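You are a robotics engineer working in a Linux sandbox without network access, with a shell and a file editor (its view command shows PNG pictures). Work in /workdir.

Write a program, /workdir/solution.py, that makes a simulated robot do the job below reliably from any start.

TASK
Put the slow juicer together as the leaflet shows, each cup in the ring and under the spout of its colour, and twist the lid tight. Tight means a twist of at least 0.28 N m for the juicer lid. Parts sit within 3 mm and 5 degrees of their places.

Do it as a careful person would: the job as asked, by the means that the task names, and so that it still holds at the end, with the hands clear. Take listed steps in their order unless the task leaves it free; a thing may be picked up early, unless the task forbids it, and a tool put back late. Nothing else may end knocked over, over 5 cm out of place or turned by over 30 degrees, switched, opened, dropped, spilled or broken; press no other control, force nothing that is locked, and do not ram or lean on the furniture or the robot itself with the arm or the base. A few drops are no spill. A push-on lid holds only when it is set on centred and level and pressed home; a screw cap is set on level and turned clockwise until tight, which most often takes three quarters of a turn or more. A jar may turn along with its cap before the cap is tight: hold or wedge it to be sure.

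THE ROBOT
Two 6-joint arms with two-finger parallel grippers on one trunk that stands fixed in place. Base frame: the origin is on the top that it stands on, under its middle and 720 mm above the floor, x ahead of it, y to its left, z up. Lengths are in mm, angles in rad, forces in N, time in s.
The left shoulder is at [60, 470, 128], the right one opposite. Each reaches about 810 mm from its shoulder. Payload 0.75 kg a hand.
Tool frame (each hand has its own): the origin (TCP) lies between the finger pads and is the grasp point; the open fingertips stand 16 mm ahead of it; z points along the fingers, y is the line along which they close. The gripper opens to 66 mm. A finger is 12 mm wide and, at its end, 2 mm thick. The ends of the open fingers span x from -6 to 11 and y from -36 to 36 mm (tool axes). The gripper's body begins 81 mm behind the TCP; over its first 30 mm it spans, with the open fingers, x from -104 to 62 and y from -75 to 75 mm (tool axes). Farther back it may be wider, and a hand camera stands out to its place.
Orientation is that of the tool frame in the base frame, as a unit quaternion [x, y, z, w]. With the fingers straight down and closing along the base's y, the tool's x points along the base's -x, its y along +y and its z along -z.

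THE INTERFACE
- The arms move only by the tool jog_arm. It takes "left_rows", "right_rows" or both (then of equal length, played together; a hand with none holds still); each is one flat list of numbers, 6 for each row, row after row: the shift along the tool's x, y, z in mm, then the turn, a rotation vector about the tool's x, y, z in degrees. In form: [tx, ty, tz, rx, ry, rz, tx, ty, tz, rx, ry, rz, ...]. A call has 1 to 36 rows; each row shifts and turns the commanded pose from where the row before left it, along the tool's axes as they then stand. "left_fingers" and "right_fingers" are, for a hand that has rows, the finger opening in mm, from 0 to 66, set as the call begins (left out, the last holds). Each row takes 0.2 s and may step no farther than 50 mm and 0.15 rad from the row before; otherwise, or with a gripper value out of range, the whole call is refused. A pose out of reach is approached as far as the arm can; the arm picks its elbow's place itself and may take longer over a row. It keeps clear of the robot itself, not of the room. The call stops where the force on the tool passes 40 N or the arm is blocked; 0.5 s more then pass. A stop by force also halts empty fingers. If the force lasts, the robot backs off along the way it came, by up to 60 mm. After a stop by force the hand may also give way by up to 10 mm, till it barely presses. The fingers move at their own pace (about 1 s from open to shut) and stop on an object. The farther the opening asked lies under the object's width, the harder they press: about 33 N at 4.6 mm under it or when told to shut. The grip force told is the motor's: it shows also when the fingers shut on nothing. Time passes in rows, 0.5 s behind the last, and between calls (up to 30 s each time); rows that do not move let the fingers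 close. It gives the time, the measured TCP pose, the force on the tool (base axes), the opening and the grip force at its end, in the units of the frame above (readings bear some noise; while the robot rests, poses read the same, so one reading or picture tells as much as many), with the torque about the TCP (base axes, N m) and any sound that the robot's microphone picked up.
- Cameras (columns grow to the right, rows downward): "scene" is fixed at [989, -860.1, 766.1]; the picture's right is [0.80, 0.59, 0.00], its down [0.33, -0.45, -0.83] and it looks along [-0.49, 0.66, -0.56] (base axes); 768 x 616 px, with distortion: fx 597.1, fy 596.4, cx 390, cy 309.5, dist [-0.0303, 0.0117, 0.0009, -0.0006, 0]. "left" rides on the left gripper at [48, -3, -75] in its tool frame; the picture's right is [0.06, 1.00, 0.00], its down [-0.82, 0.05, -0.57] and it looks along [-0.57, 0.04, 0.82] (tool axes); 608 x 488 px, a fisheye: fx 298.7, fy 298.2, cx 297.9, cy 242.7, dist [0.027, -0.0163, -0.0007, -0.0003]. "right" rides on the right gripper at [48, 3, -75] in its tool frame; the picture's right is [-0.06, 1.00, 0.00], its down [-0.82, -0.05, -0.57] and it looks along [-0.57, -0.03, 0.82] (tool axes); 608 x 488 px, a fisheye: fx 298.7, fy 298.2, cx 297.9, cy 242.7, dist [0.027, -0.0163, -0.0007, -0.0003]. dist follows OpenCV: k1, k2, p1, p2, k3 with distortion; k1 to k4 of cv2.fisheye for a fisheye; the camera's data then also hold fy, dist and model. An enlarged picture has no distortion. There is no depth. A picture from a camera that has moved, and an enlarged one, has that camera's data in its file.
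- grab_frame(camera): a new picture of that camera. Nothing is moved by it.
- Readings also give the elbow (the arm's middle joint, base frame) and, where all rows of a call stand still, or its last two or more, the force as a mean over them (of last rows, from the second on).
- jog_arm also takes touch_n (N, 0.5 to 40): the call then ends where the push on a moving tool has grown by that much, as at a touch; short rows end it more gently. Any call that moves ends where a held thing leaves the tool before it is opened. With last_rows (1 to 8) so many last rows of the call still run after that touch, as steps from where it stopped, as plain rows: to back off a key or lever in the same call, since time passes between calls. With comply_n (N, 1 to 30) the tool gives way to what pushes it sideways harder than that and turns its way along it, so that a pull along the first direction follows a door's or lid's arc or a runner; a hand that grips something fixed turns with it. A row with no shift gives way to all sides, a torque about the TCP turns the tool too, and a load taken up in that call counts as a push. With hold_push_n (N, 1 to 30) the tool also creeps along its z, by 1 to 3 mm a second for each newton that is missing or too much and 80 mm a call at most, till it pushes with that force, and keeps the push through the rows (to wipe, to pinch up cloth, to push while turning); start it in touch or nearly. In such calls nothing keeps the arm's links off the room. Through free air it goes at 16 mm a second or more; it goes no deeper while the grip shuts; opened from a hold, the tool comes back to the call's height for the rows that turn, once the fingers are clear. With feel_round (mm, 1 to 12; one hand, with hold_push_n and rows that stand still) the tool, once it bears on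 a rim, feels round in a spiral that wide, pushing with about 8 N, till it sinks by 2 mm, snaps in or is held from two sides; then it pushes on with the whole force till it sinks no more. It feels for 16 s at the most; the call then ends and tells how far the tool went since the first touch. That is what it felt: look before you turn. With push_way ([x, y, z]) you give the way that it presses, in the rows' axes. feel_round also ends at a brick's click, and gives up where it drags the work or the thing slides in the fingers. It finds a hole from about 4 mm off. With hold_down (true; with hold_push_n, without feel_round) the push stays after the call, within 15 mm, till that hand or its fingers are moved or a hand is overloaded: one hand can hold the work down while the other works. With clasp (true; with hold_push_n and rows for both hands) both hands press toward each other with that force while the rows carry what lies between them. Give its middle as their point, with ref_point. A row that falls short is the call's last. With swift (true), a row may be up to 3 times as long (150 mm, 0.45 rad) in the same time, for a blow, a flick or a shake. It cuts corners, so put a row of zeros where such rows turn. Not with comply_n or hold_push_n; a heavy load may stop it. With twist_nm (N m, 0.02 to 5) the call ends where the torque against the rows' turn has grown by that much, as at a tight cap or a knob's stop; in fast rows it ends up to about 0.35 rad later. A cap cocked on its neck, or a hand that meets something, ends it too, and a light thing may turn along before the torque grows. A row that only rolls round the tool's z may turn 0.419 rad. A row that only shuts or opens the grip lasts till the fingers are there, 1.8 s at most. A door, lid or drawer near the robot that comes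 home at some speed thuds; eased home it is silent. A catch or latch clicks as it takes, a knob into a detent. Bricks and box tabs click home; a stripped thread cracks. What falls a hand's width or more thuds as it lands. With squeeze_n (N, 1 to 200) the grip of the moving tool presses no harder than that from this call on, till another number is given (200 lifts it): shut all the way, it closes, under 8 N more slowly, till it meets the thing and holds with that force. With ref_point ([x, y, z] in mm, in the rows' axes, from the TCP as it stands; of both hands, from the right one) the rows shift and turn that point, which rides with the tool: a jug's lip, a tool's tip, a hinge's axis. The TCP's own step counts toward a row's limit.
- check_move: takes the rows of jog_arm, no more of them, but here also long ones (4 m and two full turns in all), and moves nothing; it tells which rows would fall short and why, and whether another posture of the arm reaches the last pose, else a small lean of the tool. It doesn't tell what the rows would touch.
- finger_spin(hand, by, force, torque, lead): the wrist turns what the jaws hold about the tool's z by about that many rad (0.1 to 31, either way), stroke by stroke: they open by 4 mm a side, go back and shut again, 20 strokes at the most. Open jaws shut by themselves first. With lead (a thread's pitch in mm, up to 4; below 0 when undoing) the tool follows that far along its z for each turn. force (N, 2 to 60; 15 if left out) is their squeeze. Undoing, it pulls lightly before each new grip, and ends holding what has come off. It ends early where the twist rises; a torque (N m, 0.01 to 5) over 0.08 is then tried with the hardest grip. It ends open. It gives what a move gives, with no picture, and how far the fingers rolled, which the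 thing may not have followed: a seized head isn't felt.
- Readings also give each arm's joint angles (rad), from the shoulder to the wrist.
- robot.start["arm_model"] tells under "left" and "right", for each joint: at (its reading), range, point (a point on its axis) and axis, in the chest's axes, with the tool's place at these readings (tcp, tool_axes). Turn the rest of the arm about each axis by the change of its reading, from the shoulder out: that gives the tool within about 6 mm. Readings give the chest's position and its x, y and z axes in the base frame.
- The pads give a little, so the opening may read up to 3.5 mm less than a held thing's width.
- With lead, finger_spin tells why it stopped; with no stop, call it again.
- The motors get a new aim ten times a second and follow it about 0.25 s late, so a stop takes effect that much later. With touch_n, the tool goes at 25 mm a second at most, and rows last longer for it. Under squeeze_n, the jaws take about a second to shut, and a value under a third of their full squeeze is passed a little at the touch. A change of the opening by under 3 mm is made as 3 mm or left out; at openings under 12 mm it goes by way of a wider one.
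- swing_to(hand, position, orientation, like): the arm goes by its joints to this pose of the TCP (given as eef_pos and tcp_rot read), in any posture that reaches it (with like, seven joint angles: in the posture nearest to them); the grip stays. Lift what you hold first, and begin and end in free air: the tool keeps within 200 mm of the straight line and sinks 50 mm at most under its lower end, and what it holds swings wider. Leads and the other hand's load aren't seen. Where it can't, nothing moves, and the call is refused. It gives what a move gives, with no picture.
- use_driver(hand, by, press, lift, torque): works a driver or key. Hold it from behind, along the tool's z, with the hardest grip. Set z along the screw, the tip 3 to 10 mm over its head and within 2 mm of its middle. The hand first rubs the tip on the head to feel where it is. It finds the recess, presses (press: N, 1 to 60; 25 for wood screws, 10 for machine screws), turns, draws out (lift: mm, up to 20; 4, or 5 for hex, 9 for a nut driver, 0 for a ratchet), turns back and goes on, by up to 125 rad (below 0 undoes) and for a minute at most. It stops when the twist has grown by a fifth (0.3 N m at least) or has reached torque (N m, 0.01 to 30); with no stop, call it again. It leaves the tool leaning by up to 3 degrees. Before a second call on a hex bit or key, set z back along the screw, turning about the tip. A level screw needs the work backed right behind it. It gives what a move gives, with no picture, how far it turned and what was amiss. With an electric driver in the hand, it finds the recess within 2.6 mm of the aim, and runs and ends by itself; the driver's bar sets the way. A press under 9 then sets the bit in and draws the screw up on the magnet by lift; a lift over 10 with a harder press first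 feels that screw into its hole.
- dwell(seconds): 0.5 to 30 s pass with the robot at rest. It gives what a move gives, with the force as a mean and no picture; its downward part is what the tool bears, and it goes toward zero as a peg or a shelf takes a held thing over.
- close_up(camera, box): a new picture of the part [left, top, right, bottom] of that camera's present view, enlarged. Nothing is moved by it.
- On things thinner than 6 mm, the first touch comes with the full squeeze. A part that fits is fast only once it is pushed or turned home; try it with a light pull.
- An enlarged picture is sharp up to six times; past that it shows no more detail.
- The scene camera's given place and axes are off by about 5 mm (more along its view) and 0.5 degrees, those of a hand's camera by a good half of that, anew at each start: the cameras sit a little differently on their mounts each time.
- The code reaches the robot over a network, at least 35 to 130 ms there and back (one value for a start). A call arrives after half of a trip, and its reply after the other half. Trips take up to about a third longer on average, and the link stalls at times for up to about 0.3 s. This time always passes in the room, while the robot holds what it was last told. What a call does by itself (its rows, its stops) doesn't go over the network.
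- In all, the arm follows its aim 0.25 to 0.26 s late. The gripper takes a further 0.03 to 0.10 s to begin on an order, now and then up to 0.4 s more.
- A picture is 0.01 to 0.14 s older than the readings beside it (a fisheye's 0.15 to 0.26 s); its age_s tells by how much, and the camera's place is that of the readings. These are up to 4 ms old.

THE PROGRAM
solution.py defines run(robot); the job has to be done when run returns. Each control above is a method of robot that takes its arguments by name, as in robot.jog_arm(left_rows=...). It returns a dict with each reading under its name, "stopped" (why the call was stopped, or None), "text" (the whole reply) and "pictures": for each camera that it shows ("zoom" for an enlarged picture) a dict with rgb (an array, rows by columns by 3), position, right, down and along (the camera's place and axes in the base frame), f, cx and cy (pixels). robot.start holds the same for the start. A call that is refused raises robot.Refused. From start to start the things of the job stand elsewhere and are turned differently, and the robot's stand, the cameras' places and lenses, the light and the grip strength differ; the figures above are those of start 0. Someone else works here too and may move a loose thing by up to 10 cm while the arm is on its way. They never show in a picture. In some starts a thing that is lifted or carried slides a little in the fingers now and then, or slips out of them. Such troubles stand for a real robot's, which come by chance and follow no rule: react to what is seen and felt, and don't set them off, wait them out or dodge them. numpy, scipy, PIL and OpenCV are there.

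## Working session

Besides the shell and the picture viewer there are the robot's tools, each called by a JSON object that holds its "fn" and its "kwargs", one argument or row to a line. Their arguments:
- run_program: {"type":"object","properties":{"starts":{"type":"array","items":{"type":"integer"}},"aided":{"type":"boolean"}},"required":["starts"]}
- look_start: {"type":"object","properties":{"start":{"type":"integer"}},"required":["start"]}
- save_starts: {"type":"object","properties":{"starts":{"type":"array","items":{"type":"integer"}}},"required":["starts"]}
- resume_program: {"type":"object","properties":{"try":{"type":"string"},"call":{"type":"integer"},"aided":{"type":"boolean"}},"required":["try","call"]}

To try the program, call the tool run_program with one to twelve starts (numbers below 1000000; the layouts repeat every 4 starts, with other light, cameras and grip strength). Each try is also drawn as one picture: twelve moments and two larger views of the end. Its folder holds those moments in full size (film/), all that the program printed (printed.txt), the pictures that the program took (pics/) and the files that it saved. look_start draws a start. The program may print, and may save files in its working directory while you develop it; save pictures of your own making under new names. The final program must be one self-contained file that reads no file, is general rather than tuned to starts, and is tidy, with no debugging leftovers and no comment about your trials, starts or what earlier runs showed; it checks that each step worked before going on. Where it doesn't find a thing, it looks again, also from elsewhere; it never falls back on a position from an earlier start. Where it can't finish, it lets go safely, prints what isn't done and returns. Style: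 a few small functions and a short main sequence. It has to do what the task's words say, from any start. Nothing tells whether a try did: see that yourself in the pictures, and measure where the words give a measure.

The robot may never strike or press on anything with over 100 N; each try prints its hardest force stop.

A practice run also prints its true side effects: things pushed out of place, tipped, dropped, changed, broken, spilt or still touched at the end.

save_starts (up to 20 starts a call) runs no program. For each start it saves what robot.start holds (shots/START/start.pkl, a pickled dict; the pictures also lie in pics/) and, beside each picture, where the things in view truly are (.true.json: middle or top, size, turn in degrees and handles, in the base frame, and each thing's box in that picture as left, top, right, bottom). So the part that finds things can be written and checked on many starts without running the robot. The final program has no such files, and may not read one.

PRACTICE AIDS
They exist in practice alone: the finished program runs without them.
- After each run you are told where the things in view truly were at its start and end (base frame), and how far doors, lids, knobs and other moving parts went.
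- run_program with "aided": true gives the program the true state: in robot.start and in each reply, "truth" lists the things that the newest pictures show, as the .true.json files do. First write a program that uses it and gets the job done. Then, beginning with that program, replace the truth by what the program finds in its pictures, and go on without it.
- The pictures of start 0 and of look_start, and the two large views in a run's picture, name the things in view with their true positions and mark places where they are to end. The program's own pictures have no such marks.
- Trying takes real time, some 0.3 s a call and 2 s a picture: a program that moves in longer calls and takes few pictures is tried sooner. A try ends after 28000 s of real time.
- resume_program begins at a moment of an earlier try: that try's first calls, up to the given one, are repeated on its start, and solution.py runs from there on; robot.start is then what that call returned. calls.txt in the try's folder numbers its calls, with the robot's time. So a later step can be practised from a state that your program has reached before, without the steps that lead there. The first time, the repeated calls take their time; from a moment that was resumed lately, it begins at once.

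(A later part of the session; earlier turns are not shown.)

```bash
cd /workdir; cat dev/p4_fit.py dev/p5_find.py dev/dbg.py; cat dev/summ.sh dev/seg.sh dev/resume.py dev/lib.py
```

```text
# ---------------------------------------------------------------- pictures and model fitting

class View:
    """A picture with its camera's lens and pose (x right, y down, z along)."""

    def __init__(self, picture):
        self.T = np.eye(4)
        axes = np.column_stack([picture[k] for k in ("right", "down", "along")])
        self.T[:3, :3] = Rotation.from_matrix(axes).as_matrix()
        self.T[:3, 3] = picture["position"]
        self.focal = np.array([picture["f"], picture.get("fy", picture["f"])])
        self.middle = np.array([picture["cx"], picture["cy"]])
        self.model, self.dist = picture.get("model"), picture.get("dist")
        self.rgb = np.asarray(picture["rgb"])
        self.size = np.array(self.rgb.shape[1::-1])
        self.tone = np.log(self.rgb.astype(np.float32) + 40)      # brings out dark edges
        self.blurs, self.maps = {}, {}

    def project(self, points):
        p = (np.asarray(points, float) - self.T[:3, 3]) @ self.T[:3, :3]
        if self.model == "fisheye":
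            off = np.arctan2(norm(p[..., :2]), p[..., 2])
            bent = np.minimum(off, 1.5) ** 2
            flat = unit(p[..., :2]) * (off * np.polyval([*self.dist[::-1], 1], bent))[..., None]
            return self.middle + self.focal * flat
        flat = p[..., :2] / np.maximum(p[..., 2:], 1e-3)
        if self.dist is not None:
            k1, k2, p1, p2, k3 = self.dist
            x, y = flat[..., 0], flat[..., 1]
            rr = np.minimum(x * x + y * y, 2)
            skew = np.stack([2 * p1 * x * y + p2 * (rr + 2 * x * x),
                             p1 * (rr + 2 * y * y) + 2 * p2 * x * y], -1)
            flat = flat * np.polyval([k3, k2, k1, 1], rr)[..., None] + skew
        return self.middle + self.focal * flat

    def shows(self, pixels, margin=4):
        inside = ((pixels > margin) & (pixels < self.size - 1 - margin)).all(-1)
        if self.model == "fisheye":
            inside &= norm((pixels - self.middle) / self.focal) < 1.08
        return inside

    def sample(self, pixels, blur):
        """Blurred tones at an array (a, b, 2) of pixels."""
        level = 2 ** (round(2 * np.log2(blur)) / 2)
        if level not in self.blurs:
            self.blurs[level] = cv2.GaussianBlur(self.tone, (0, 0), level)
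        return cv2.remap(self.blurs[level], pixels.astype(np.float32), None, cv2.INTER_LINEAR,
                         borderMode=cv2.BORDER_REPLICATE)

    def edge_strength(self, pixels, normals, grain):
        """How clear an edge with these normals lies within `grain` pixels of the pixels."""
        scale = 2 ** (round(2 * np.log2(max(grain, 1))) / 2)
        if scale not in self.maps:
            small = cv2.resize(self.tone, None, None, 1 / scale, 1 / scale, cv2.INTER_AREA)
            du, dv = (cv2.Sobel(cv2.GaussianBlur(small, (0, 0), 0.7), -1, *order) / 6
                      for order in ((1, 0), (0, 1)))
            rises = [norm(du * np.cos(a) + dv * np.sin(a)) for a in np.arange(8, dtype="f") * np.pi / 8]
            maps = [np.maximum(rise - rises[k - 4], 0) for k, rise in enumerate(rises)]
            maps = [m / (m + 0.08) for m in maps]
            maps = [(m + cv2.dilate(m, np.ones((3, 3)))) / 2 - cv2.GaussianBlur(m, (0, 0), 4) for m in maps]
            self.maps[scale] = np.pad(maps, ((0, 0), (1, 1), (1, 1)))
        maps = self.maps[scale]
        way = np.rint(heading(normals.T) * 8 / np.pi).astype(int) % 8
        cells = np.clip((pixels + 0.5) / scale + 1, 0, np.array(maps.shape[:0:-1]) - 1).astype(int)
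        return maps[way, cells[..., 1], cells[..., 0]]


def visible_edges(view, body, others):
    """The body's edge points that the view shows: places, pixels and normals in the picture."""
    eye = view.T[:3, 3]
    points, tangents = body.shape.edges(apply(inv(body.T), eye))
    points, tangents = apply(body.T, points), tangents @ body.T[:3, :3].T
    keep = view.shows(view.project(points))
    for other in others:
        if keep.any():
            back = inv(other.T)
            keep[keep] = ~other.shape.hides(apply(back, points[keep]), apply(back, eye))
    points, tangents = points[keep], tangents[keep]
    pixels = view.project(points)
    along = unit(view.project(points + 0.1 * tangents) - pixels)
    return points, pixels, along[:, ::-1] * [1, -1]


class Freedom:
    """Views and bodies that may move as one: by `shift` mm, and by `turn` degrees about a pivot."""

    def __init__(self, members, pivot, shift, turn):
        self.members, self.pivot = members, np.array(pivot, float)
        self.spread = np.r_[np.ones(3) * shift, np.ones(3) * turn * DEG]
        self.moved = np.zeros(6)

    def flow(self, view, body, points, lens):
        """How the body's points move in the picture, for each of the six ways to move."""
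        sign = (body in self.members) - (view in self.members)
        turning = np.cross((points - self.pivot)[:, None], lens)
        return sign * np.concatenate([lens, turning], 2) * self.spread

    def move(self, amount):
        step = amount * self.spread
        for member in self.members:
            member.T = about(self.pivot, step[3:], step[:3]) @ member.T
        self.pivot, self.moved = self.pivot + step[:3], self.moved + amount


class Sighting:
    """A body's edges in a view; `zoom` is in pixels per mm, `flow` in pixels per freedom."""

    def __init__(self, view, body, others, freedoms):
        self.view, self.body = view, body
        points, self.pixels, self.normals = visible_edges(view, body, others)
        lens = np.stack([(view.project(points + 0.1 * axis) - self.pixels) / 0.1 for axis in np.eye(3)], 2)
        self.count = len(points)
        self.zoom = np.median(norm(lens)) if self.count else 0
        self.flow = np.concatenate([f.flow(view, body, points, lens) for f in freedoms], 2)

    def crossings(self, step):
        """Place (in steps) and strength of the picture's edges across each of the model's points."""
        ticks = np.arange(-9, 10)
        across = self.pixels[:, None] + self.normals[:, None] * step * ticks[:, None]
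        along = (self.normals[:, ::-1] * [1, -1])[:, None] * max(step, 1.5)
        tone = sum(self.view.sample(across + k * along, max(0.7 * step, 0.7)) for k in (-1, 0, 1)) / 3
        rise = norm(tone[:, 2:] - tone[:, :-2]) * max(1, 1 / step)
        rise /= rise + 0.08
        low, mid, high = rise[:, :-2], rise[:, 1:-1], rise[:, 2:]
        top = (mid > low) & (mid >= high) & (mid > 0.2)
        return ticks[2:-2] + top * 0.5 * (high - low) / np.maximum(2 * mid - low - high, 1e-6), top * mid

    def match(self):
        """The share of the model's points that lie on an edge; nan if it is out of sight."""
        if self.count < 12:
            return np.nan
        place, strength = self.crossings(max(self.zoom / 8, 0.5))
        return np.mean((strength * (abs(place) < 2)).max(1) > 0.25)


def search(sightings, moved, grain, rng):
    """The best of many random moves, drawn ever closer round the best ones so far."""
    picks = [rng.permutation(s.count)[:int(5 * s.count ** 0.5)] for s in sightings]
    flow = np.concatenate([s.flow[pick] / s.zoom / grain for s, pick in zip(sightings, picks)])
    cover = np.linalg.inv(np.eye(len(moved)) + np.einsum("nia,nib->ab", flow, flow) / len(flow) / 150)
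    best = 0 * moved
    for draws in (3000, 1000, 700, 700, 700):
        tries = best + rng.standard_normal((draws, len(best))) @ np.linalg.cholesky(cover).T
        tries[0] = best
        score = sum(s.view.edge_strength(s.pixels[pick] + np.tensordot(tries, s.flow[pick], (1, 2)),
                                         s.normals[pick], grain * s.zoom).sum(1)
                    for s, pick in zip(sightings, picks))
        elite = tries[np.argsort(0.002 * ((tries + moved) ** 2).sum(1) - score / len(flow))[:25]]
        best = elite[0]
        cover = 0.6 * (elite - best).T @ (elite - best) / len(elite) + 0.1 * cover
    return best


def settle(sightings, moved, grain):
    """Least squares on the edges near the model's, in a window that narrows."""
    steps = [max(grain * s.zoom, 0.5) for s in sightings]
    place, strength = map(np.concatenate, zip(*(s.crossings(step) for s, step in zip(sightings, steps))))
    slopes = np.concatenate([np.einsum("ni,nia->na", s.normals, s.flow) / step
                             for s, step in zip(sightings, steps)])
    amount = 0 * moved
    for width in (2, 2, 1.5, 1.5, 1.2, 1.2):
        miss = place - (slopes @ amount)[:, None]
        share = strength ** 2 * np.exp(-0.5 * (miss / width) ** 2)
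        share /= (share.sum(1, keepdims=True) + 0.1) * (3 * width) ** 2
        matrix = np.eye(len(amount)) + slopes.T @ (slopes * share.sum(1, keepdims=True))
        amount = amount + np.linalg.solve(matrix, slopes.T @ (share * miss).sum(1) - moved - amount)
    return amount


def fit(views, bodies, others, freedoms, reach, tries=1):
    """Move the freedoms till the bodies' edges lie on the pictures', from up to `reach` mm off.

    `others` only hide edges.  Returns each body's match in each view."""
    def sight(everything=False):
        found = [Sighting(view, body, bodies + others, freedoms) for view in views for body in bodies]
        return [s for s in found if everything or s.count > 2 and s.flow.any()]

    def move(method, *details):
        sightings = sight()
        if sightings:
            amount = method(sightings, np.concatenate([f.moved for f in freedoms]), *details)
            for freedom, part in zip(freedoms, amount.reshape(-1, 6)):
                freedom.move(part)

    movers = freedoms + [member for f in freedoms for member in f.members]
    start, results = [dict(vars(thing)) for thing in movers], []
    for seed in range(tries):
        for thing, state in zip(movers, start):
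            vars(thing).update(state)
        for grain in reach / 16 / 2 ** np.arange(6):
            if grain > 0.3:
                move(search, grain, np.random.default_rng(seed))
            if grain > 0.15:
                move(settle, 0.8 * grain)
        for _ in range(2):
            move(settle, 0.125)
        score = sum(np.nan_to_num(s.match() - 0.4) * s.count ** 0.5 for s in sight())
        results.append((score, [dict(vars(thing)) for thing in movers]))
    for thing, state in zip(movers, max(results, key=lambda result: result[0])[1]):
        vars(thing).update(state)
    return np.reshape([s.match() for s in sight(True)], (len(views), len(bodies)))


# ---------------------------------------------------------------- searching a picture for a part

def edge_maps(view, blur):
    """Edge strength across each of 8 directions, less what all directions have in common."""
    tone = cv2.GaussianBlur(np.log(view.rgb.astype(np.float32) + 40), (0, 0), blur)
    du, dv = (cv2.Sobel(tone, -1, *order) * blur / 4 for order in ((1, 0), (0, 1)))
    rises = [norm(du * np.cos(a) + dv * np.sin(a)) for a in np.arange(8, dtype="f") * np.pi / 8]
    maps = [np.maximum(rise - rises[k - 4], 0) for k, rise in enumerate(rises)]
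    maps = [m / (m + 0.08) for m in maps]
    return np.array([cv2.dilate(m, np.ones((2 * round(blur) + 1,) * 2)) -
                     cv2.GaussianBlur(m, (0, 0), 6 * blur) for m in maps])


def lookup(view, table, points, *lead):
    """The entries of a picture-shaped table at the points' pixels; 0 outside the picture."""
    pixels = view.project(points)
    u, v = np.moveaxis(np.clip(np.rint(pixels), 0, view.size - 1).astype(int), -1, 0)
    return table[(*lead, v, u)] * view.shows(pixels, 1)


def colour_score(view, body, others=()):
    """How well the body's orange and grey spots agree with the picture, from -1 to 1."""
    red, blue = view.rgb[..., 0].astype(float), view.rgb[..., 2].astype(float)
    warmth = np.clip(((red - blue) / (red + blue + 20) - 0.22) * 5, -1, 1)
    spots = apply(body.T, np.r_[body.shape.orange, body.shape.grey])
    signs = np.r_[np.ones(len(body.shape.orange)), -np.ones(len(body.shape.grey))]
    for other in [body, *others]:
        back = inv(other.T)
        signs *= ~other.shape.veil.hides(apply(back, spots), apply(back, view.T[:3, 3]))
    return lookup(view, warmth, spots) @ signs / max(abs(signs).sum(), 6)


def both_ways(T):
    return T, T @ pose(turn=np.pi * UP)


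def scores(view, maps, body, shifts):
    """How well the body's edges match the picture when it is shifted by each of the shifts."""
    points, _, normals = visible_edges(view, body, [body])
    if len(points) < 20:
        return np.zeros(len(shifts))
    some = slice(None, None, len(points) // 150 + 1)
    bins = np.rint(np.arctan2(normals[some, 1], normals[some, 0]) * 8 / np.pi).astype(int) % 8
    return lookup(view, maps, points[some] + shifts[:, None], bins).mean(1)


def candidates(view, name, area, z, count):
    """The likeliest upright poses of a part with its foot at height z in ((x0, x1), (y0, y1))."""
    shape = SHAPES[name]
    middle = np.r_[np.mean(area, axis=1), z]
    pixel = norm(middle - view.T[:3, 3]) / view.focal[0]
    maps = edge_maps(view, max(0.7, 1.1 / pixel))
    tile = box(np.arange(-39, 40, 3), np.arange(-39, 40, 3), [0])
    fine = box(np.arange(-3, 4, 1.5), np.arange(-3, 4, 1.5), [0])
    centres = box(*(np.arange(low + 39, high + 40, 81) for low, high in area), [z])
    places = (centres[:, None] + tile).reshape(-1, 3)
    rough = np.concatenate([scores(view, maps, Body(shape, pose(c)), tile) for c in centres])
    found = []
    for _ in range(3 * count):
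        place = places[rough.argmax()]
        rough[norm(places - place) < 12] = -1
        options = []
        for yaw in np.arange(0, 360, 5 if shape.handed else 360) * DEG:
            body = Body(shape, pose(place, yaw * UP))
            score = scores(view, maps, body, fine)
            options.append((score.max(), pose(place + fine[score.argmax()], yaw * UP)))
        score, T = max(options, key=lambda option: option[0])
        found.append((score + 0.1 * max(colour_score(view, Body(shape, way)) for way in both_ways(T)), T))
    return [T for _, T in sorted(found, key=lambda option: -option[0])[:count]]




# ---- development only
import pickle, time, os, traceback
np.set_printoptions(precision=1,suppress=True,linewidth=220)
_LOOKS=[]; _LOG=[None]; _REC=[]; _ROB=[None]
def note(*a):
    if _LOG[0] is None: _LOG[0]=open('log.txt','w')
    r=_ROB[0]
    print(f"[{r.n if r else 0}|{r.t if r else 0:.0f}]",*[f"{x:.2f}" if isinstance(x,(float,np.floating)) else x for x in a],file=_LOG[0],flush=True)
def show(world,views,bodies,others,match,rides,freedoms,good):
    r=_ROB[0]; ims=[]
    for v in views.values():
        im=cv2.cvtColor(v.rgb,cv2.COLOR_RGB2BGR); k=512/im.shape[0]; im=cv2.resize(im,None,fx=k,fy=k,interpolation=cv2.INTER_AREA)[:512]
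        for i,b in enumerate(bodies):
            for p in (visible_edges(v,b,list(bodies)+list(others))[1]+.5)*k-.5: cv2.circle(im,(int(p[0]*16),int(p[1]*16)),14,(255,0,255) if i==0 else (0,255,0),-1,cv2.LINE_AA,4)
        ims.append(im)
    cv2.putText(ims[0],str(r.n),(5,25),0,0.9,(0,255,255),2)
    name=f'look{r.n:04d}'
    while os.path.exists(name+'.jpg'): name+='b'
    cv2.imwrite(name+'.jpg',np.hstack(ims),[1,88])
    b=bodies[0]; t=r.truth.get(b.name); m=r.truth.get('motor')
    pc=lambda x:'--' if np.isnan(x) else f'{x*99:.0f}'
    note(' look' if good else ' BADLOOK',b.name,'|'.join((a.side[0] if a else 's')+':'+pc(row[0])+'/'+','.join(pc(x) for x in row[1:] if not np.isnan(x)) for a,row in zip(views,match)),
         *[np.round([norm((f.moved*f.spread)[:3]),norm((f.moved*f.spread)[3:])/DEG],1) for f in [*rides,*freedoms]],
         *(['est',np.r_[apply(b.T,[0,0,b.shape.height/2])[:2]-world.parts['motor'].T[:2,3],b.T[2,3],lean(b.T)/DEG],'TRUE',np.r_[np.subtract(t['centre'][:2],m['centre'][:2]),t['foot_top_z'][0],t.get('tilt',0)]] if t and m and 'motor' in world.parts else []))
def snapshot(world):
    return dict(parts={n:p.T for n,p in world.parts.items()},homes={n:p.home for n,p in world.parts.items()},stack=[p.name for p in world.stack],scene=world.scene.T,
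            arms=[{k:v for k,v in vars(a).items() if k not in('robot','held','grasp')}|{'held':a.held and a.held.name,'grasp':a.grasp and vars(a.grasp)|{'step':a.grasp.step.name}} for a in world.arms])
def checkpoint(world,tag,**more):
    r=_ROB[0]; note('CHECKPOINT',tag,r.n)
    pickle.dump(snapshot(world)|more|{'start':bare(r.start)},open(f'state{r.n:04d}.pkl','wb'))
_look=World.look
def look(world,views,bodies,loose=(),key=()):
    r=_ROB[0]; keys=list(views.values())
    _LOOKS.append(snapshot(world)|dict(n=r.n,kw={'key':len(key)},bodies=[b.name for b in bodies],loose=[([keys.index(m) if m in keys else m.name for m in g[0]],*g[1:]) for g in loose],
        views={a and a.side:dict(T=v.T,focal=v.focal,middle=v.middle,model=v.model,dist=v.dist,n=v.n) for a,v in views.items()},truth=dict(r.truth)))
    return _look(world,views,bodies,loose,key)
World.look=look
_view=World.view
def view(world,*a):
    v=_view(world,*a); v.n=_ROB[0].n; return v
World.view=view
def restore(robot,blob):
    import base64,zlib
    start,st=pickle.loads(zlib.decompress(base64.b64decode(blob)))
    for p in start['pictures'].values(): p['rgb']=np.zeros(p['rgb'],np.uint8)
    robot.start=start; robot.n=st['n']; world=World(robot)
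    world.parts={n:Body(SHAPES[n],T,n) for n,T in st['parts'].items()}; world.stack=[world.parts[n] for n in st['stack']]; world.scene.T=st['scene']
    for a,d in zip(world.arms,st['arms']): 
        vars(a).update(d); a.held=world.parts.get(d['held']); a.grasp=mkgrasp(d.get('grasp'))
        if 'sag' not in d: a.sag=a.lag()
    for n,T in st.get('homes',{}).items(): world.parts[n].home=T
    return world,st
def mkgrasp(g): return g and Grasp(**g|{'step':[s for s in STEPS if s.name==g['step']][0]})
class Spy:
    def __init__(s,r): s.r=r; s.start=r.start; s.Refused=r.Refused; s.n=0; s.t=0; s.truth={}; s.keep('start',{},r.start)
    def keep(s,k,a,o):
        s.t=o.get('time_s',s.t)
        for t in o.get('truth') or []: s.truth[t['name'].replace('juicer ','')]=t
        _REC.append((k,a,{x:({c:{y:z for y,z in p.items() if y!='rgb'} for c,p in v.items()} if x=='pictures' else v) for x,v in o.items()}))
    def __getattr__(s,k):
        def f(**a):
            o=getattr(s.r,k)(**a); s.n+=1; s.keep(k,a,o)
            if o.get('stopped'): note('STOPPED',o['stopped'])
            extra=[l for l in o['text'].split('\n') if l and not l.startswith(('left_','right_','chest','time_s','left joints','right joints','taken','truth','stops so far')) and 'times; it has' not in l and l!=o.get('stopped')]
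            if extra: note('TEXT',str(extra)[:400])
            return o
        return f
_run=run
def run(robot):
    _ROB[0]=Spy(robot)
    try: _run(_ROB[0])
    except Exception as e: note('EXC',traceback.format_exc()); print('EXC',repr(e)[:150])
    finally: pickle.dump(_REC,open('rec.pkl','wb')); pickle.dump(_LOOKS,open('looks.pkl','wb')); note('cpu',time.process_time())
def bare(o): return {x:({c:{y:z for y,z in p.items() if y!='rgb'} for c,p in v.items()} if x=='pictures' else v) for x,v in o.items()}
#!/bin/bash
# short summary of runs with prefix
for d in /workdir/runs/$1_start*; do echo "== $(basename $d) $(tail -1 $d/log.txt) badlooks $(grep -c BADLOOK $d/log.txt) linedup $(grep -c 'lined up' $d/log.txt) strokes $(grep -c '\] stroke' $d/log.txt) mingap $(grep -o 'gap [-0-9.]*' $d/log.txt | cut -d' ' -f2 | sort -n | head -1)"; grep 'TROUBLE\|TEXT\|STOPPED\|Error\|Trouble:\|Refused:' $d/log.txt | grep -v 'torque grew' | cut -c1-${2:-200} | head -${3:-8}; done
#!/bin/bash
# seg.sh RUN FROM TO : compact log between call numbers
awk -F'[][|]' -v a=$2 -v b=$3 '$2>=a && $2<=b' /workdir/runs/$1/log.txt | grep -v "${4:-steer}\|arrived\|travel" | sed 's/  */ /g; s/\[ /[/g; s/|[0-9]*\] /] /' | awk '/lower/{printf "%s ",$3; l=1; next} l{print ""; l=0} {print}' | cut -c1-${5:-190}
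"""resume.py RUN N MAIN: build solution.py that restores state N of that run and calls go(world, st) from MAIN."""
import sys,pickle,zlib,base64,glob,os,py_compile
run,n,main=sys.argv[1],int(sys.argv[2]),sys.argv[3]
d='/workdir/runs/'+run
st=pickle.load(open(f'{d}/state{n:04d}.pkl','rb')); st['n']=n
s=run.split('start')[1].split('_')[0]
rec=pickle.load(open(d+'/rec.pkl','rb'))
start=st.get('start') or rec[0][2]
import numpy as np
start=dict(start); start.pop('truth',None); start['pictures']={c:dict(p,rgb={'scene':(616,768,3)}.get(c,(488,608,3))) for c,p in start['pictures'].items()}
blob=base64.b64encode(zlib.compress(pickle.dumps((start,st)))).decode()
src=''.join(open(f).read() for f in sorted(glob.glob('/workdir/dev/p[1-9]_*.py')))+open('/workdir/dev/'+main).read()
src+=f'\nBLOB={blob!r}\ndef run(robot):\n    go(*restore(robot,BLOB))\n'+open('/workdir/dev/dbg.py').read()
open('/workdir/solution.py','w').write(src); py_compile.compile('/workdir/solution.py',doraise=True); print('built',len(src))
import glob,pickle,sys,time,json
sys.path.insert(0,'/workdir/dev')
for f in sorted(glob.glob('/workdir/dev/p[1-8]*.py')): exec(compile(open(f).read(),f,'exec'))
from mont import mont
def note(*a): print(*[f"{x:.2f}" if isinstance(x,(float,np.floating)) else x for x in a])
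def show(*a): pass
np.set_printoptions(precision=2,suppress=True,linewidth=200)
def overlay(view,bodies,others=(),crop=None,col=(0,255,0),scale=1):
    im=cv2.cvtColor(view.rgb,cv2.COLOR_RGB2BGR).copy()
    if scale!=1: im=cv2.resize(im,None,fx=scale,fy=scale,interpolation=cv2.INTER_CUBIC)
    allp=[]
    for b in bodies:
        _,px,_=visible_edges(view,b,list(bodies)+list(others)); px=(px+.5)*scale-.5; allp.append(px)
        for p in px: cv2.circle(im,(int(round(p[0]*16)),int(round(p[1]*16))),16,col,-1,cv2.LINE_AA,4)
    if crop:
        p=np.concatenate(allp); c=(p.min(0)+p.max(0))/2; h=max((np.ptp(p[:,0]))/1.25,np.ptp(p[:,1]))/2*crop
        s=614/(2*h)
        im=cv2.warpAffine(im,np.array([[s,0,384-s*c[0]],[0,s,307-s*c[1]]]),(768,614),flags=cv2.INTER_LINEAR)
    return im
def nm(t): return t['name'].replace('juicer ','')
def truth_pose(t): return pose([*t['centre'][:2],t['foot_top_z'][0]],UP*t['yaw']*DEG)

def pics(run):
    """call number -> picture dict with rgb"""
    rec=pickle.load(open(f'/workdir/runs/{run}/rec.pkl','rb'))
    files=sorted(f for f in glob.glob(f'/workdir/runs/{run}/pics/*.png') if '/000_' not in f)
    calls=[n for n,(k,a,o) in enumerate(rec) if n and o.get('pictures')]
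    return rec,dict(zip(calls,files))
def pic(rec,files,n):
    p=dict(list(rec[n][2]['pictures'].values())[0]); p['rgb']=cv2.imread(files[n])[...,::-1].copy(); return p

def mkview(d):
    v=View.__new__(View); v.T=d['T'].copy(); v.focal,v.middle,v.model,v.dist=d['focal'],d['middle'],d['model'],d['dist']
    v.rgb=cv2.imread(d['file'])[...,::-1].copy(); v.size=np.array(v.rgb.shape[1::-1]); v.blurs={}; v.maps={}; v.tone=np.log(v.rgb.astype('f')+40); return v
def looks(run): return {l['n']:l for l in pickle.load(open(f'/workdir/tmp/looks_{run}.pkl','rb'))}
def load_world(run,n):
    st=pickle.load(open(f'/workdir/runs/{run}/state{n:04d}.pkl','rb'))
    start=dict(st.get('start') or pickle.load(open(f'/workdir/runs/{run}/rec.pkl','rb'))[0][2])
    start['pictures']={c:dict(p,rgb=np.zeros({'scene':(616,768,3)}.get(c,(488,608,3)),np.uint8)) for c,p in start['pictures'].items()}
    class R: pass
    r=R(); r.start=start; world=World(r); put_state(world,st); return world,st
def put_state(world,st):
    world.parts={n:Body(SHAPES[n],T.copy(),n) for n,T in st['parts'].items()}; world.stack=[world.parts[n] for n in st['stack']]; world.scene.T=st['scene']
    for a,d in zip(world.arms,st['arms']): vars(a).update(d); a.held=world.parts.get(d['held'])
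def rd(o,side): return pose(o[side+'_eef_pos'],Rotation.from_quat(o[side+'_tcp_rot']).as_rotvec())
def df(a,b): return np.r_[a[:3,3]-b[:3,3],rotvec(a@inv(b))/DEG]
```

```bash
cd /workdir; dev/summ.sh 021 160 14; dev/seg.sh 021_start7 140 205
```

```text
== 021_start11 [1542|2334] cpu 416.06 badlooks 18 linedup 16 strokes 0 mingap 28
[89|112] STOPPED stopped in row 9 (left hand): the held thing left the tool; the commanded pose is now the measured one
[89|112] TROUBLE stopped in row 9 (left hand): the held thing left the tool; the commanded pose is now the measured one
[168|215] TROUBLE the drum or its seat was lost from sight
[659|940] TROUBLE the auger did not go in
[1055|1581] TROUBLE the auger did not go in
[1411|2117] TEXT ["right hand out of reach, approached as far as the arm can: row 1 (row 1: the arm can't take that pose from this posture; short by 13.0 mm and
[1440|2208] STOPPED stopped in row 5 (right hand): the held thing left the tool; the commanded pose is now the measured one
[1440|2208] TROUBLE stopped in row 5 (right hand): the held thing left the tool; the commanded pose is now the measured one
[1445|2220] TEXT ['right hand out of reach, approached as far as the arm can: row 2 (row 2: joint 4, 6 at its end (1 is at the shoulder); short by 5.0 mm and 0.
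[1451|2228] TEXT ['right hand out of reach, approached as far as the arm can: row 2 (row 2: joint 4, 6 at its end (1 is at the shoulder); short by 9.0 mm and 0.
[1452|2229] TEXT ['right hand out of reach, approached as far as the arm can: row 1 (row 1: joint 4, 6 at its end (1 is at the shoulder); short by 9.0 mm and 0.
[1465|2236] TEXT ['right hand out of reach, approached as far as the arm can: row 2 (row 2: joint 4, 6 at its end (1 is at the shoulder); short by 18.0 mm and 0
[1466|2236] TEXT ['right hand out of reach, approached as far as the arm can: row 1 (row 1: joint 4, 6 at its end (1 is at the shoulder); short by 8.0 mm and 0.
[1476|2244] TEXT ['right hand out of reach, approached as far as the arm can: row 6 (row 6: joint 4, 6 at its end (1 is at the shoulder); short by 10.0 mm and 0
== 021_start12 [732|1045] cpu 248.33 badlooks 34 linedup 17 strokes 0 mingap 28
[168|200] STOPPED stopped in row 6 (left hand): the held thing left the tool; the commanded pose is now the measured one
[168|200] TROUBLE stopped in row 6 (left hand): the held thing left the tool; the commanded pose is now the measured one
[417|538] TROUBLE the lid did not go in
[460|616] TROUBLE the lid or its seat was lost from sight
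[586|810] TROUBLE the lid did not go in
[622|879] STOPPED stopped in row 7 (left hand): the held thing left the tool; the commanded pose is now the measured one
[622|879] TROUBLE stopped in row 7 (left hand): the held thing left the tool; the commanded pose is now the measured one
[728|1030] TROUBLE the lid did not go in
[732|1045] STOPPED stopped in row 10 (left hand): the force on the tool passed its limit at 41 N (the readings are from after the stop); the commanded pose is n
[732|1045] TROUBLE stopped in row 10 (left hand): the force on the tool passed its limit at 41 N (the readings are from after the stop); the commanded pose is n
<run_path>.Trouble: six attempts failed
== 021_start2 [641|831] cpu 150.64 badlooks 3 linedup 8 strokes 2 mingap 28
[26|34] TROUBLE the juice cup is not where it should be
== 021_start21 [816|1145] cpu 234.29 badlooks 28 linedup 17 strokes 2 mingap 28
[77|101] TROUBLE the pulp cup is not where it should be
[460|621] TROUBLE the lid did not go in
[587|813] TROUBLE the lid did not go in
== 021_start22 [398|607] cpu 153.84 badlooks 29 linedup 3 strokes 0 mingap 28
[161|189] TROUBLE the drum or its seat was lost from sight
[219|280] TROUBLE the drum or its seat was lost from sight
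[263|360] TROUBLE the drum or its seat was lost from sight
[305|439] TROUBLE the drum or its seat was lost from sight
[356|527] TROUBLE the drum or its seat was lost from sight
[398|607] TROUBLE the drum or its seat was lost from sight
<run_path>.Trouble: six attempts failed
== 021_start7 [649|862] cpu 193.76 badlooks 23 linedup 11 strokes 2 mingap 28
[166|169] TROUBLE the pulp cup did not go in
[202|224] TROUBLE the pulp cup is not where it should be
[281|324] TROUBLE the drum or its seat was lost from sight
[542|663] TROUBLE the lid does not sit in its place
9.42 
[142] look pulp cup s:89/79|l:58/75 [0.2 0.1] [0.1 0. ] [1. 0.] est [4.4 110.8 20.7 1.5] TRUE [3. 110. 12. 2.]
[142] OFF pulp cup [2.2 9.4 1.5] [0.3 2.2]
[147] look pulp cup s:91/80|l:60/73 [0.3 0.1] [0.5 0.1] [0.9 0. ] est [4.5 107.9 25.1 0.4] TRUE [3. 107. 17. 1.]
[147] OFF pulp cup [0.7 13.8 0.4] [-0.7 0.3]
[147] CHECKPOINT lined up pulp cup 147
13.76 11.58 8.64 8.45 8.23 8.20 
[154] look pulp cup s:89/74|l:64/74 [0.3 0.1] [0.5 0.1] [0.8 0. ] est [6.9 107.7 20.4 0.8] TRUE [6. 107. 12. 1.]
[154] OFF pulp cup [1.4 9.1 0.8] [1.4 0.3]
9.05 9.14 
[158] look pulp cup s:82/78|l:68/72 [0.2 0. ] [0.1 0.1] [1.3 0. ] est [6.7 107.4 20.6 0.9] TRUE [5. 107. 12. 1.]
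[158] OFF pulp cup [1.5 9.3 0.9] [1.5 0.3]
9.31 
[161] look pulp cup s:77/76|l:60/73 [0.3 0. ] [0.1 0.1] [0.9 0. ] est [7.1 107.6 20.5 1.1] TRUE [6. 107. 12. 1.]
[161] OFF pulp cup [1.4 9.2 1.1] [1.4 0.2]
9.23 9.12 
[165] look pulp cup s:82/78|l:63/70 [0.3 0. ] [0.2 0.2] [0.9 0. ] est [7.1 107.5 20.6 1.1] TRUE [6. 107. 12. 1.]
[165] OFF pulp cup [1.4 9.3 1.1] [1.4 0.2]
[166] TROUBLE the pulp cup did not go in
[166] CHECKPOINT trouble 166
[169] BADLOOK strainer l:93/56 [1.3 0.6] est [61.4 271.3 8. 0. ] TRUE [59. 271. 8. 0.]
[169] BADLOOK strainer l:93/56 [1.3 0.7] est [61.4 271.3 8. 0. ] TRUE [59. 271. 8. 0.]
[179] BADLOOK lid l:45/54,67,69 [4.4 1.2] est [-55.1 408.8 8. 0. ] TRUE [-57. 408. 8. 0.]
[179] BADLOOK lid l:44/54,63,69 [5.2 1.2] est [-55.1 408.8 8. 0. ] TRUE [-57. 408. 8. 0.]
[180] look drum r:84/78,85,99 [2.3 0.2] est [-54.6 -294.3 8. 0. ] TRUE [-55. -295. 8. 0.]
[180] CHECKPOINT pulp cup 180
[181] look pulp cup s:61/ est [104.6 410.3 10.9 2.4] TRUE [99. 409. 8. 0.]
[181] PLAN pulp cup 0.37 left -21.29 -74.31 30.00 1
[186] BADLOOK pulp cup s:38/89,99|l:57/64,82 [2. 0.9] [3.4 0. ] [0.3 0. ] est [101.8 409.7 15. 2.4] TRUE [99. 409. 8. 0.]
[186] look pulp cup s:57/91,99|l:69/66,83 [2.1 0.6] [0.6 0. ] [0.1 0. ] est [103.3 409.4 8.5 2.4] TRUE [99. 409. 8. 0.]
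[189] look pulp cup s:57/99,99|l:62/91 [1.7 0.2] [0.3 0. ] [0.3 0. ] est [103.1 409.3 8.3 2.4] TRUE [99. 409. 8. 0.]
[197] look pulp cup s:63/99|l:60/92 [0.9 0.7] [0.3 0. ] [0.2 0. ] est [103.4 409.4 8.5 2.4] TRUE [99. 409. 8. 0.]
[202] BADLOOK pulp cup s:56/99|l:56/92 [0.1 0.1] [0.2 0. ] [0.2 0. ] est [103.4 409.4 8.6 2.4] TRUE [99. 409. 8. 0.]
[202] BADLOOK pulp cup s:57/99|l:57/92 [0.2 0.3] [0.3 0. ] [0.3 0. ] est [103.5 409.4 8.8 2.4] TRUE [99. 409. 8. 0.]
[202] TROUBLE the pulp cup is not where it should be
[202] CHECKPOINT trouble 202
```

```bash
cd /workdir; dev/seg.sh 021_start7 60 142 | cut -c1-170; ls runs/021_start7/look0[01]*.jpg | xargs -n1 basename | tr '\n' ' '
```

```text
[63] look pulp cup s:87/99,99|l:86/74,87 [8.6 2.2] [0.8 0. ] [0.4 0. ] est [93.9 408.1 8.7 0. ] TRUE [92. 407. 8. 0.]
[66] look pulp cup s:85/99,99|l:86/99,89 [0.3 0.1] [0.2 0. ] [0.3 0. ] est [93.9 408. 8.6 0. ] TRUE [92. 407. 8. 0.]
[70] look pulp cup s:95/99|l:78/92 [0.9 0.3] [0.6 0. ] [0.2 0. ] est [93.6 407.8 8.1 0. ] TRUE [92. 407. 8. 0.]
[70] grasp miss [0.8 -0.1 -0.9 0.2 0.3 0. ]
[71] width 53.20
[74] look pulp cup s:88/93|l:77/87 [0.7 0.1] [1.2 0.2] [0.1 0. ] est [91.3 408.5 35.5 0.2] TRUE [90. 408. 36. 0.]
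[78] look pulp cup s:91/82|l:80/72 [3.3 0.9] [0.2 0.4] [1. 0.] est [4.9 130. 58.1 0.8] TRUE [5. 130. 58. 0.]
[78] OFF pulp cup [22.7 46.8 0.8] [-0.4 22.7]
[82] look pulp cup s:74/80|l:54/72 [1.4 0.4] [1. 0.2] [0.8 0. ] est [6.2 107.7 23.3 0.4] TRUE [5. 107. 12. 0.]
[82] OFF pulp cup [0.9 12. 0.4] [0.9 -0.3]
[82] CHECKPOINT lined up pulp cup 82
12.02 11.94 12.29 12.27 
[87] look pulp cup s:79/83|l:57/73 [0.3 0. ] [0.8 0.3] [0.7 0. ] est [4.9 108.3 22.7 0.4] TRUE [4. 107. 12. 1.]
[87] OFF pulp cup [0.5 11.4 0.4] [0.2 0.4]
11.57 11.57 
[91] look pulp cup s:91/78|l:57/76 [0.3 0.1] [2.2 0.2] [1.2 0. ] est [4.7 108.7 20.5 0.2] TRUE [4. 108. 12. 0.]
[91] OFF pulp cup [0.8 9.2 0.2] [-0.1 0.8]
9.30 
[94] look pulp cup s:90/79|l:58/73 [0.3 0. ] [0.2 0.1] [1.2 0. ] est [4.9 108.8 20.1 0.2] TRUE [5. 108. 12. 0.]
[94] OFF pulp cup [0.8 8.8 0.2] [-0.3 0.8]
9.09 
[97] look pulp cup s:91/79|l:60/75 [0.1 0. ] [0.1 0.2] [1.1 0. ] est [4.8 108.6 20.1 0. ] TRUE [4. 108. 12. 0.]
[97] OFF pulp cup [0.8 8.8 0. ] [-0.2 0.7]
[104] look pulp cup s:91/78|l:57/74 [0.4 0. ] [0.1 0.6] [0.9 0. ] est [6. 107.3 25.8 0.4] TRUE [5. 107. 18. 0.]
[104] OFF pulp cup [0.9 14.5 0.4] [0.7 -0.5]
[104] CHECKPOINT lined up pulp cup 104
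14.49 12.44 9.03 8.81 8.82 8.67 
[111] look pulp cup s:83/79|l:60/68 [0.4 0. ] [0. 0.1] [1.1 0. ] est [5.9 106.9 20.3 0.8] TRUE [5. 106. 12. 1.]
[111] OFF pulp cup [0.8 9. 0.8] [0.7 -0.4]
9.14 9.05 
[115] look pulp cup s:99/77|l:60/69 [0.3 0. ] [0.1 0.4] [1.2 0. ] est [6. 107. 20.3 0.6] TRUE [5. 106. 12. 1.]
[115] OFF pulp cup [0.9 9. 0.6] [0.8 -0.5]
9.12 
[118] look pulp cup s:96/76|l:60/71 [0.1 0.1] [0.1 0.2] [1.2 0. ] est [6.1 106.9 20.2 0.6] TRUE [5. 106. 12. 1.]
[118] OFF pulp cup [1. 8.9 0.6] [0.8 -0.6]
8.90 8.79 
[122] look pulp cup s:86/76|l:62/70 [0. 0.] [0.4 0.4] [1.1 0. ] est [6.2 107.2 20.5 0.5] TRUE [5. 107. 12. 0.]
[122] OFF pulp cup [1. 9.2 0.5] [0.9 -0.4]
[126] look pulp cup s:67/77|l:57/73 [0.6 0.1] [2.2 0.8] [0.9 0. ] est [6.1 108.5 30.9 0.5] TRUE [5. 108. 20. 0.]
[126] OFF pulp cup [0.8 19.6 0.5] [0.7 0.4]
[126] CHECKPOINT lined up pulp cup 126
19.59 11.16 11.43 11.40 11.40 
[132] look pulp cup s:93/78|l:54/71 [0.3 0. ] [0.9 0.1] [1.3 0. ] est [5.5 110.7 22.1 1.5] TRUE [4. 110. 12. 1.]
[132] OFF pulp cup [2.3 10.8 1.5] [1.3 1.9]
11.00 11.11 
[136] look pulp cup s:82/78|l:59/72 [0.1 0. ] [1.1 0.2] [1.1 0. ] est [4.2 110.9 21.1 1.5] TRUE [3. 110. 12. 2.]
[136] OFF pulp cup [2.6 9.8 1.5] [0.4 2.5]
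9.96 
[139] look pulp cup s:75/78|l:58/73 [0.1 0. ] [0.4 0.2] [0.9 0. ] est [4.3 110.9 20.6 1.3] TRUE [3. 110. 12. 2.]
[139] OFF pulp cup [2.4 9.3 1.3] [0.3 2.4]
9.42 
[142] look pulp cup s:89/79|l:58/75 [0.2 0.1] [0.1 0. ] [1. 0.] est [4.4 110.8 20.7 1.5] TRUE [3. 110. 12. 2.]
[142] OFF pulp cup [2.2 9.4 1.5] [0.3 2.2]
look0008.jpg look0009.jpg look0010.jpg look0011.jpg look0012.jpg look0013.jpg look0014.jpg look0015.jpg look0016.jpg look0017.jpg look0018.jpg look0023.jpg look0026.jpg look0031.jpg look0035.jpg look0039.jpg look0043.jpg look0052.jpg look0057.jpg look0058.jpg look0063.jpg look0066.jpg look0070.jpg look0074.jpg look0078.jpg look0082.jpg look0087.jpg look0091.jpg look0094.jpg look0097.jpg look0104.jpg look0111.jpg look0115.jpg look0118.jpg look0122.jpg look0126.jpg look0132.jpg look0136.jpg look0139.jpg look0142.jpg look0147.jpg look0154.jpg look0158.jpg look0161.jpg look0165.jpg look0169.jpg look0169b.jpg look0179.jpg look0179b.jpg look0180.jpg look0181.jpg look0186.jpg look0186b.jpg look0189.jpg look0197.jpg 
```

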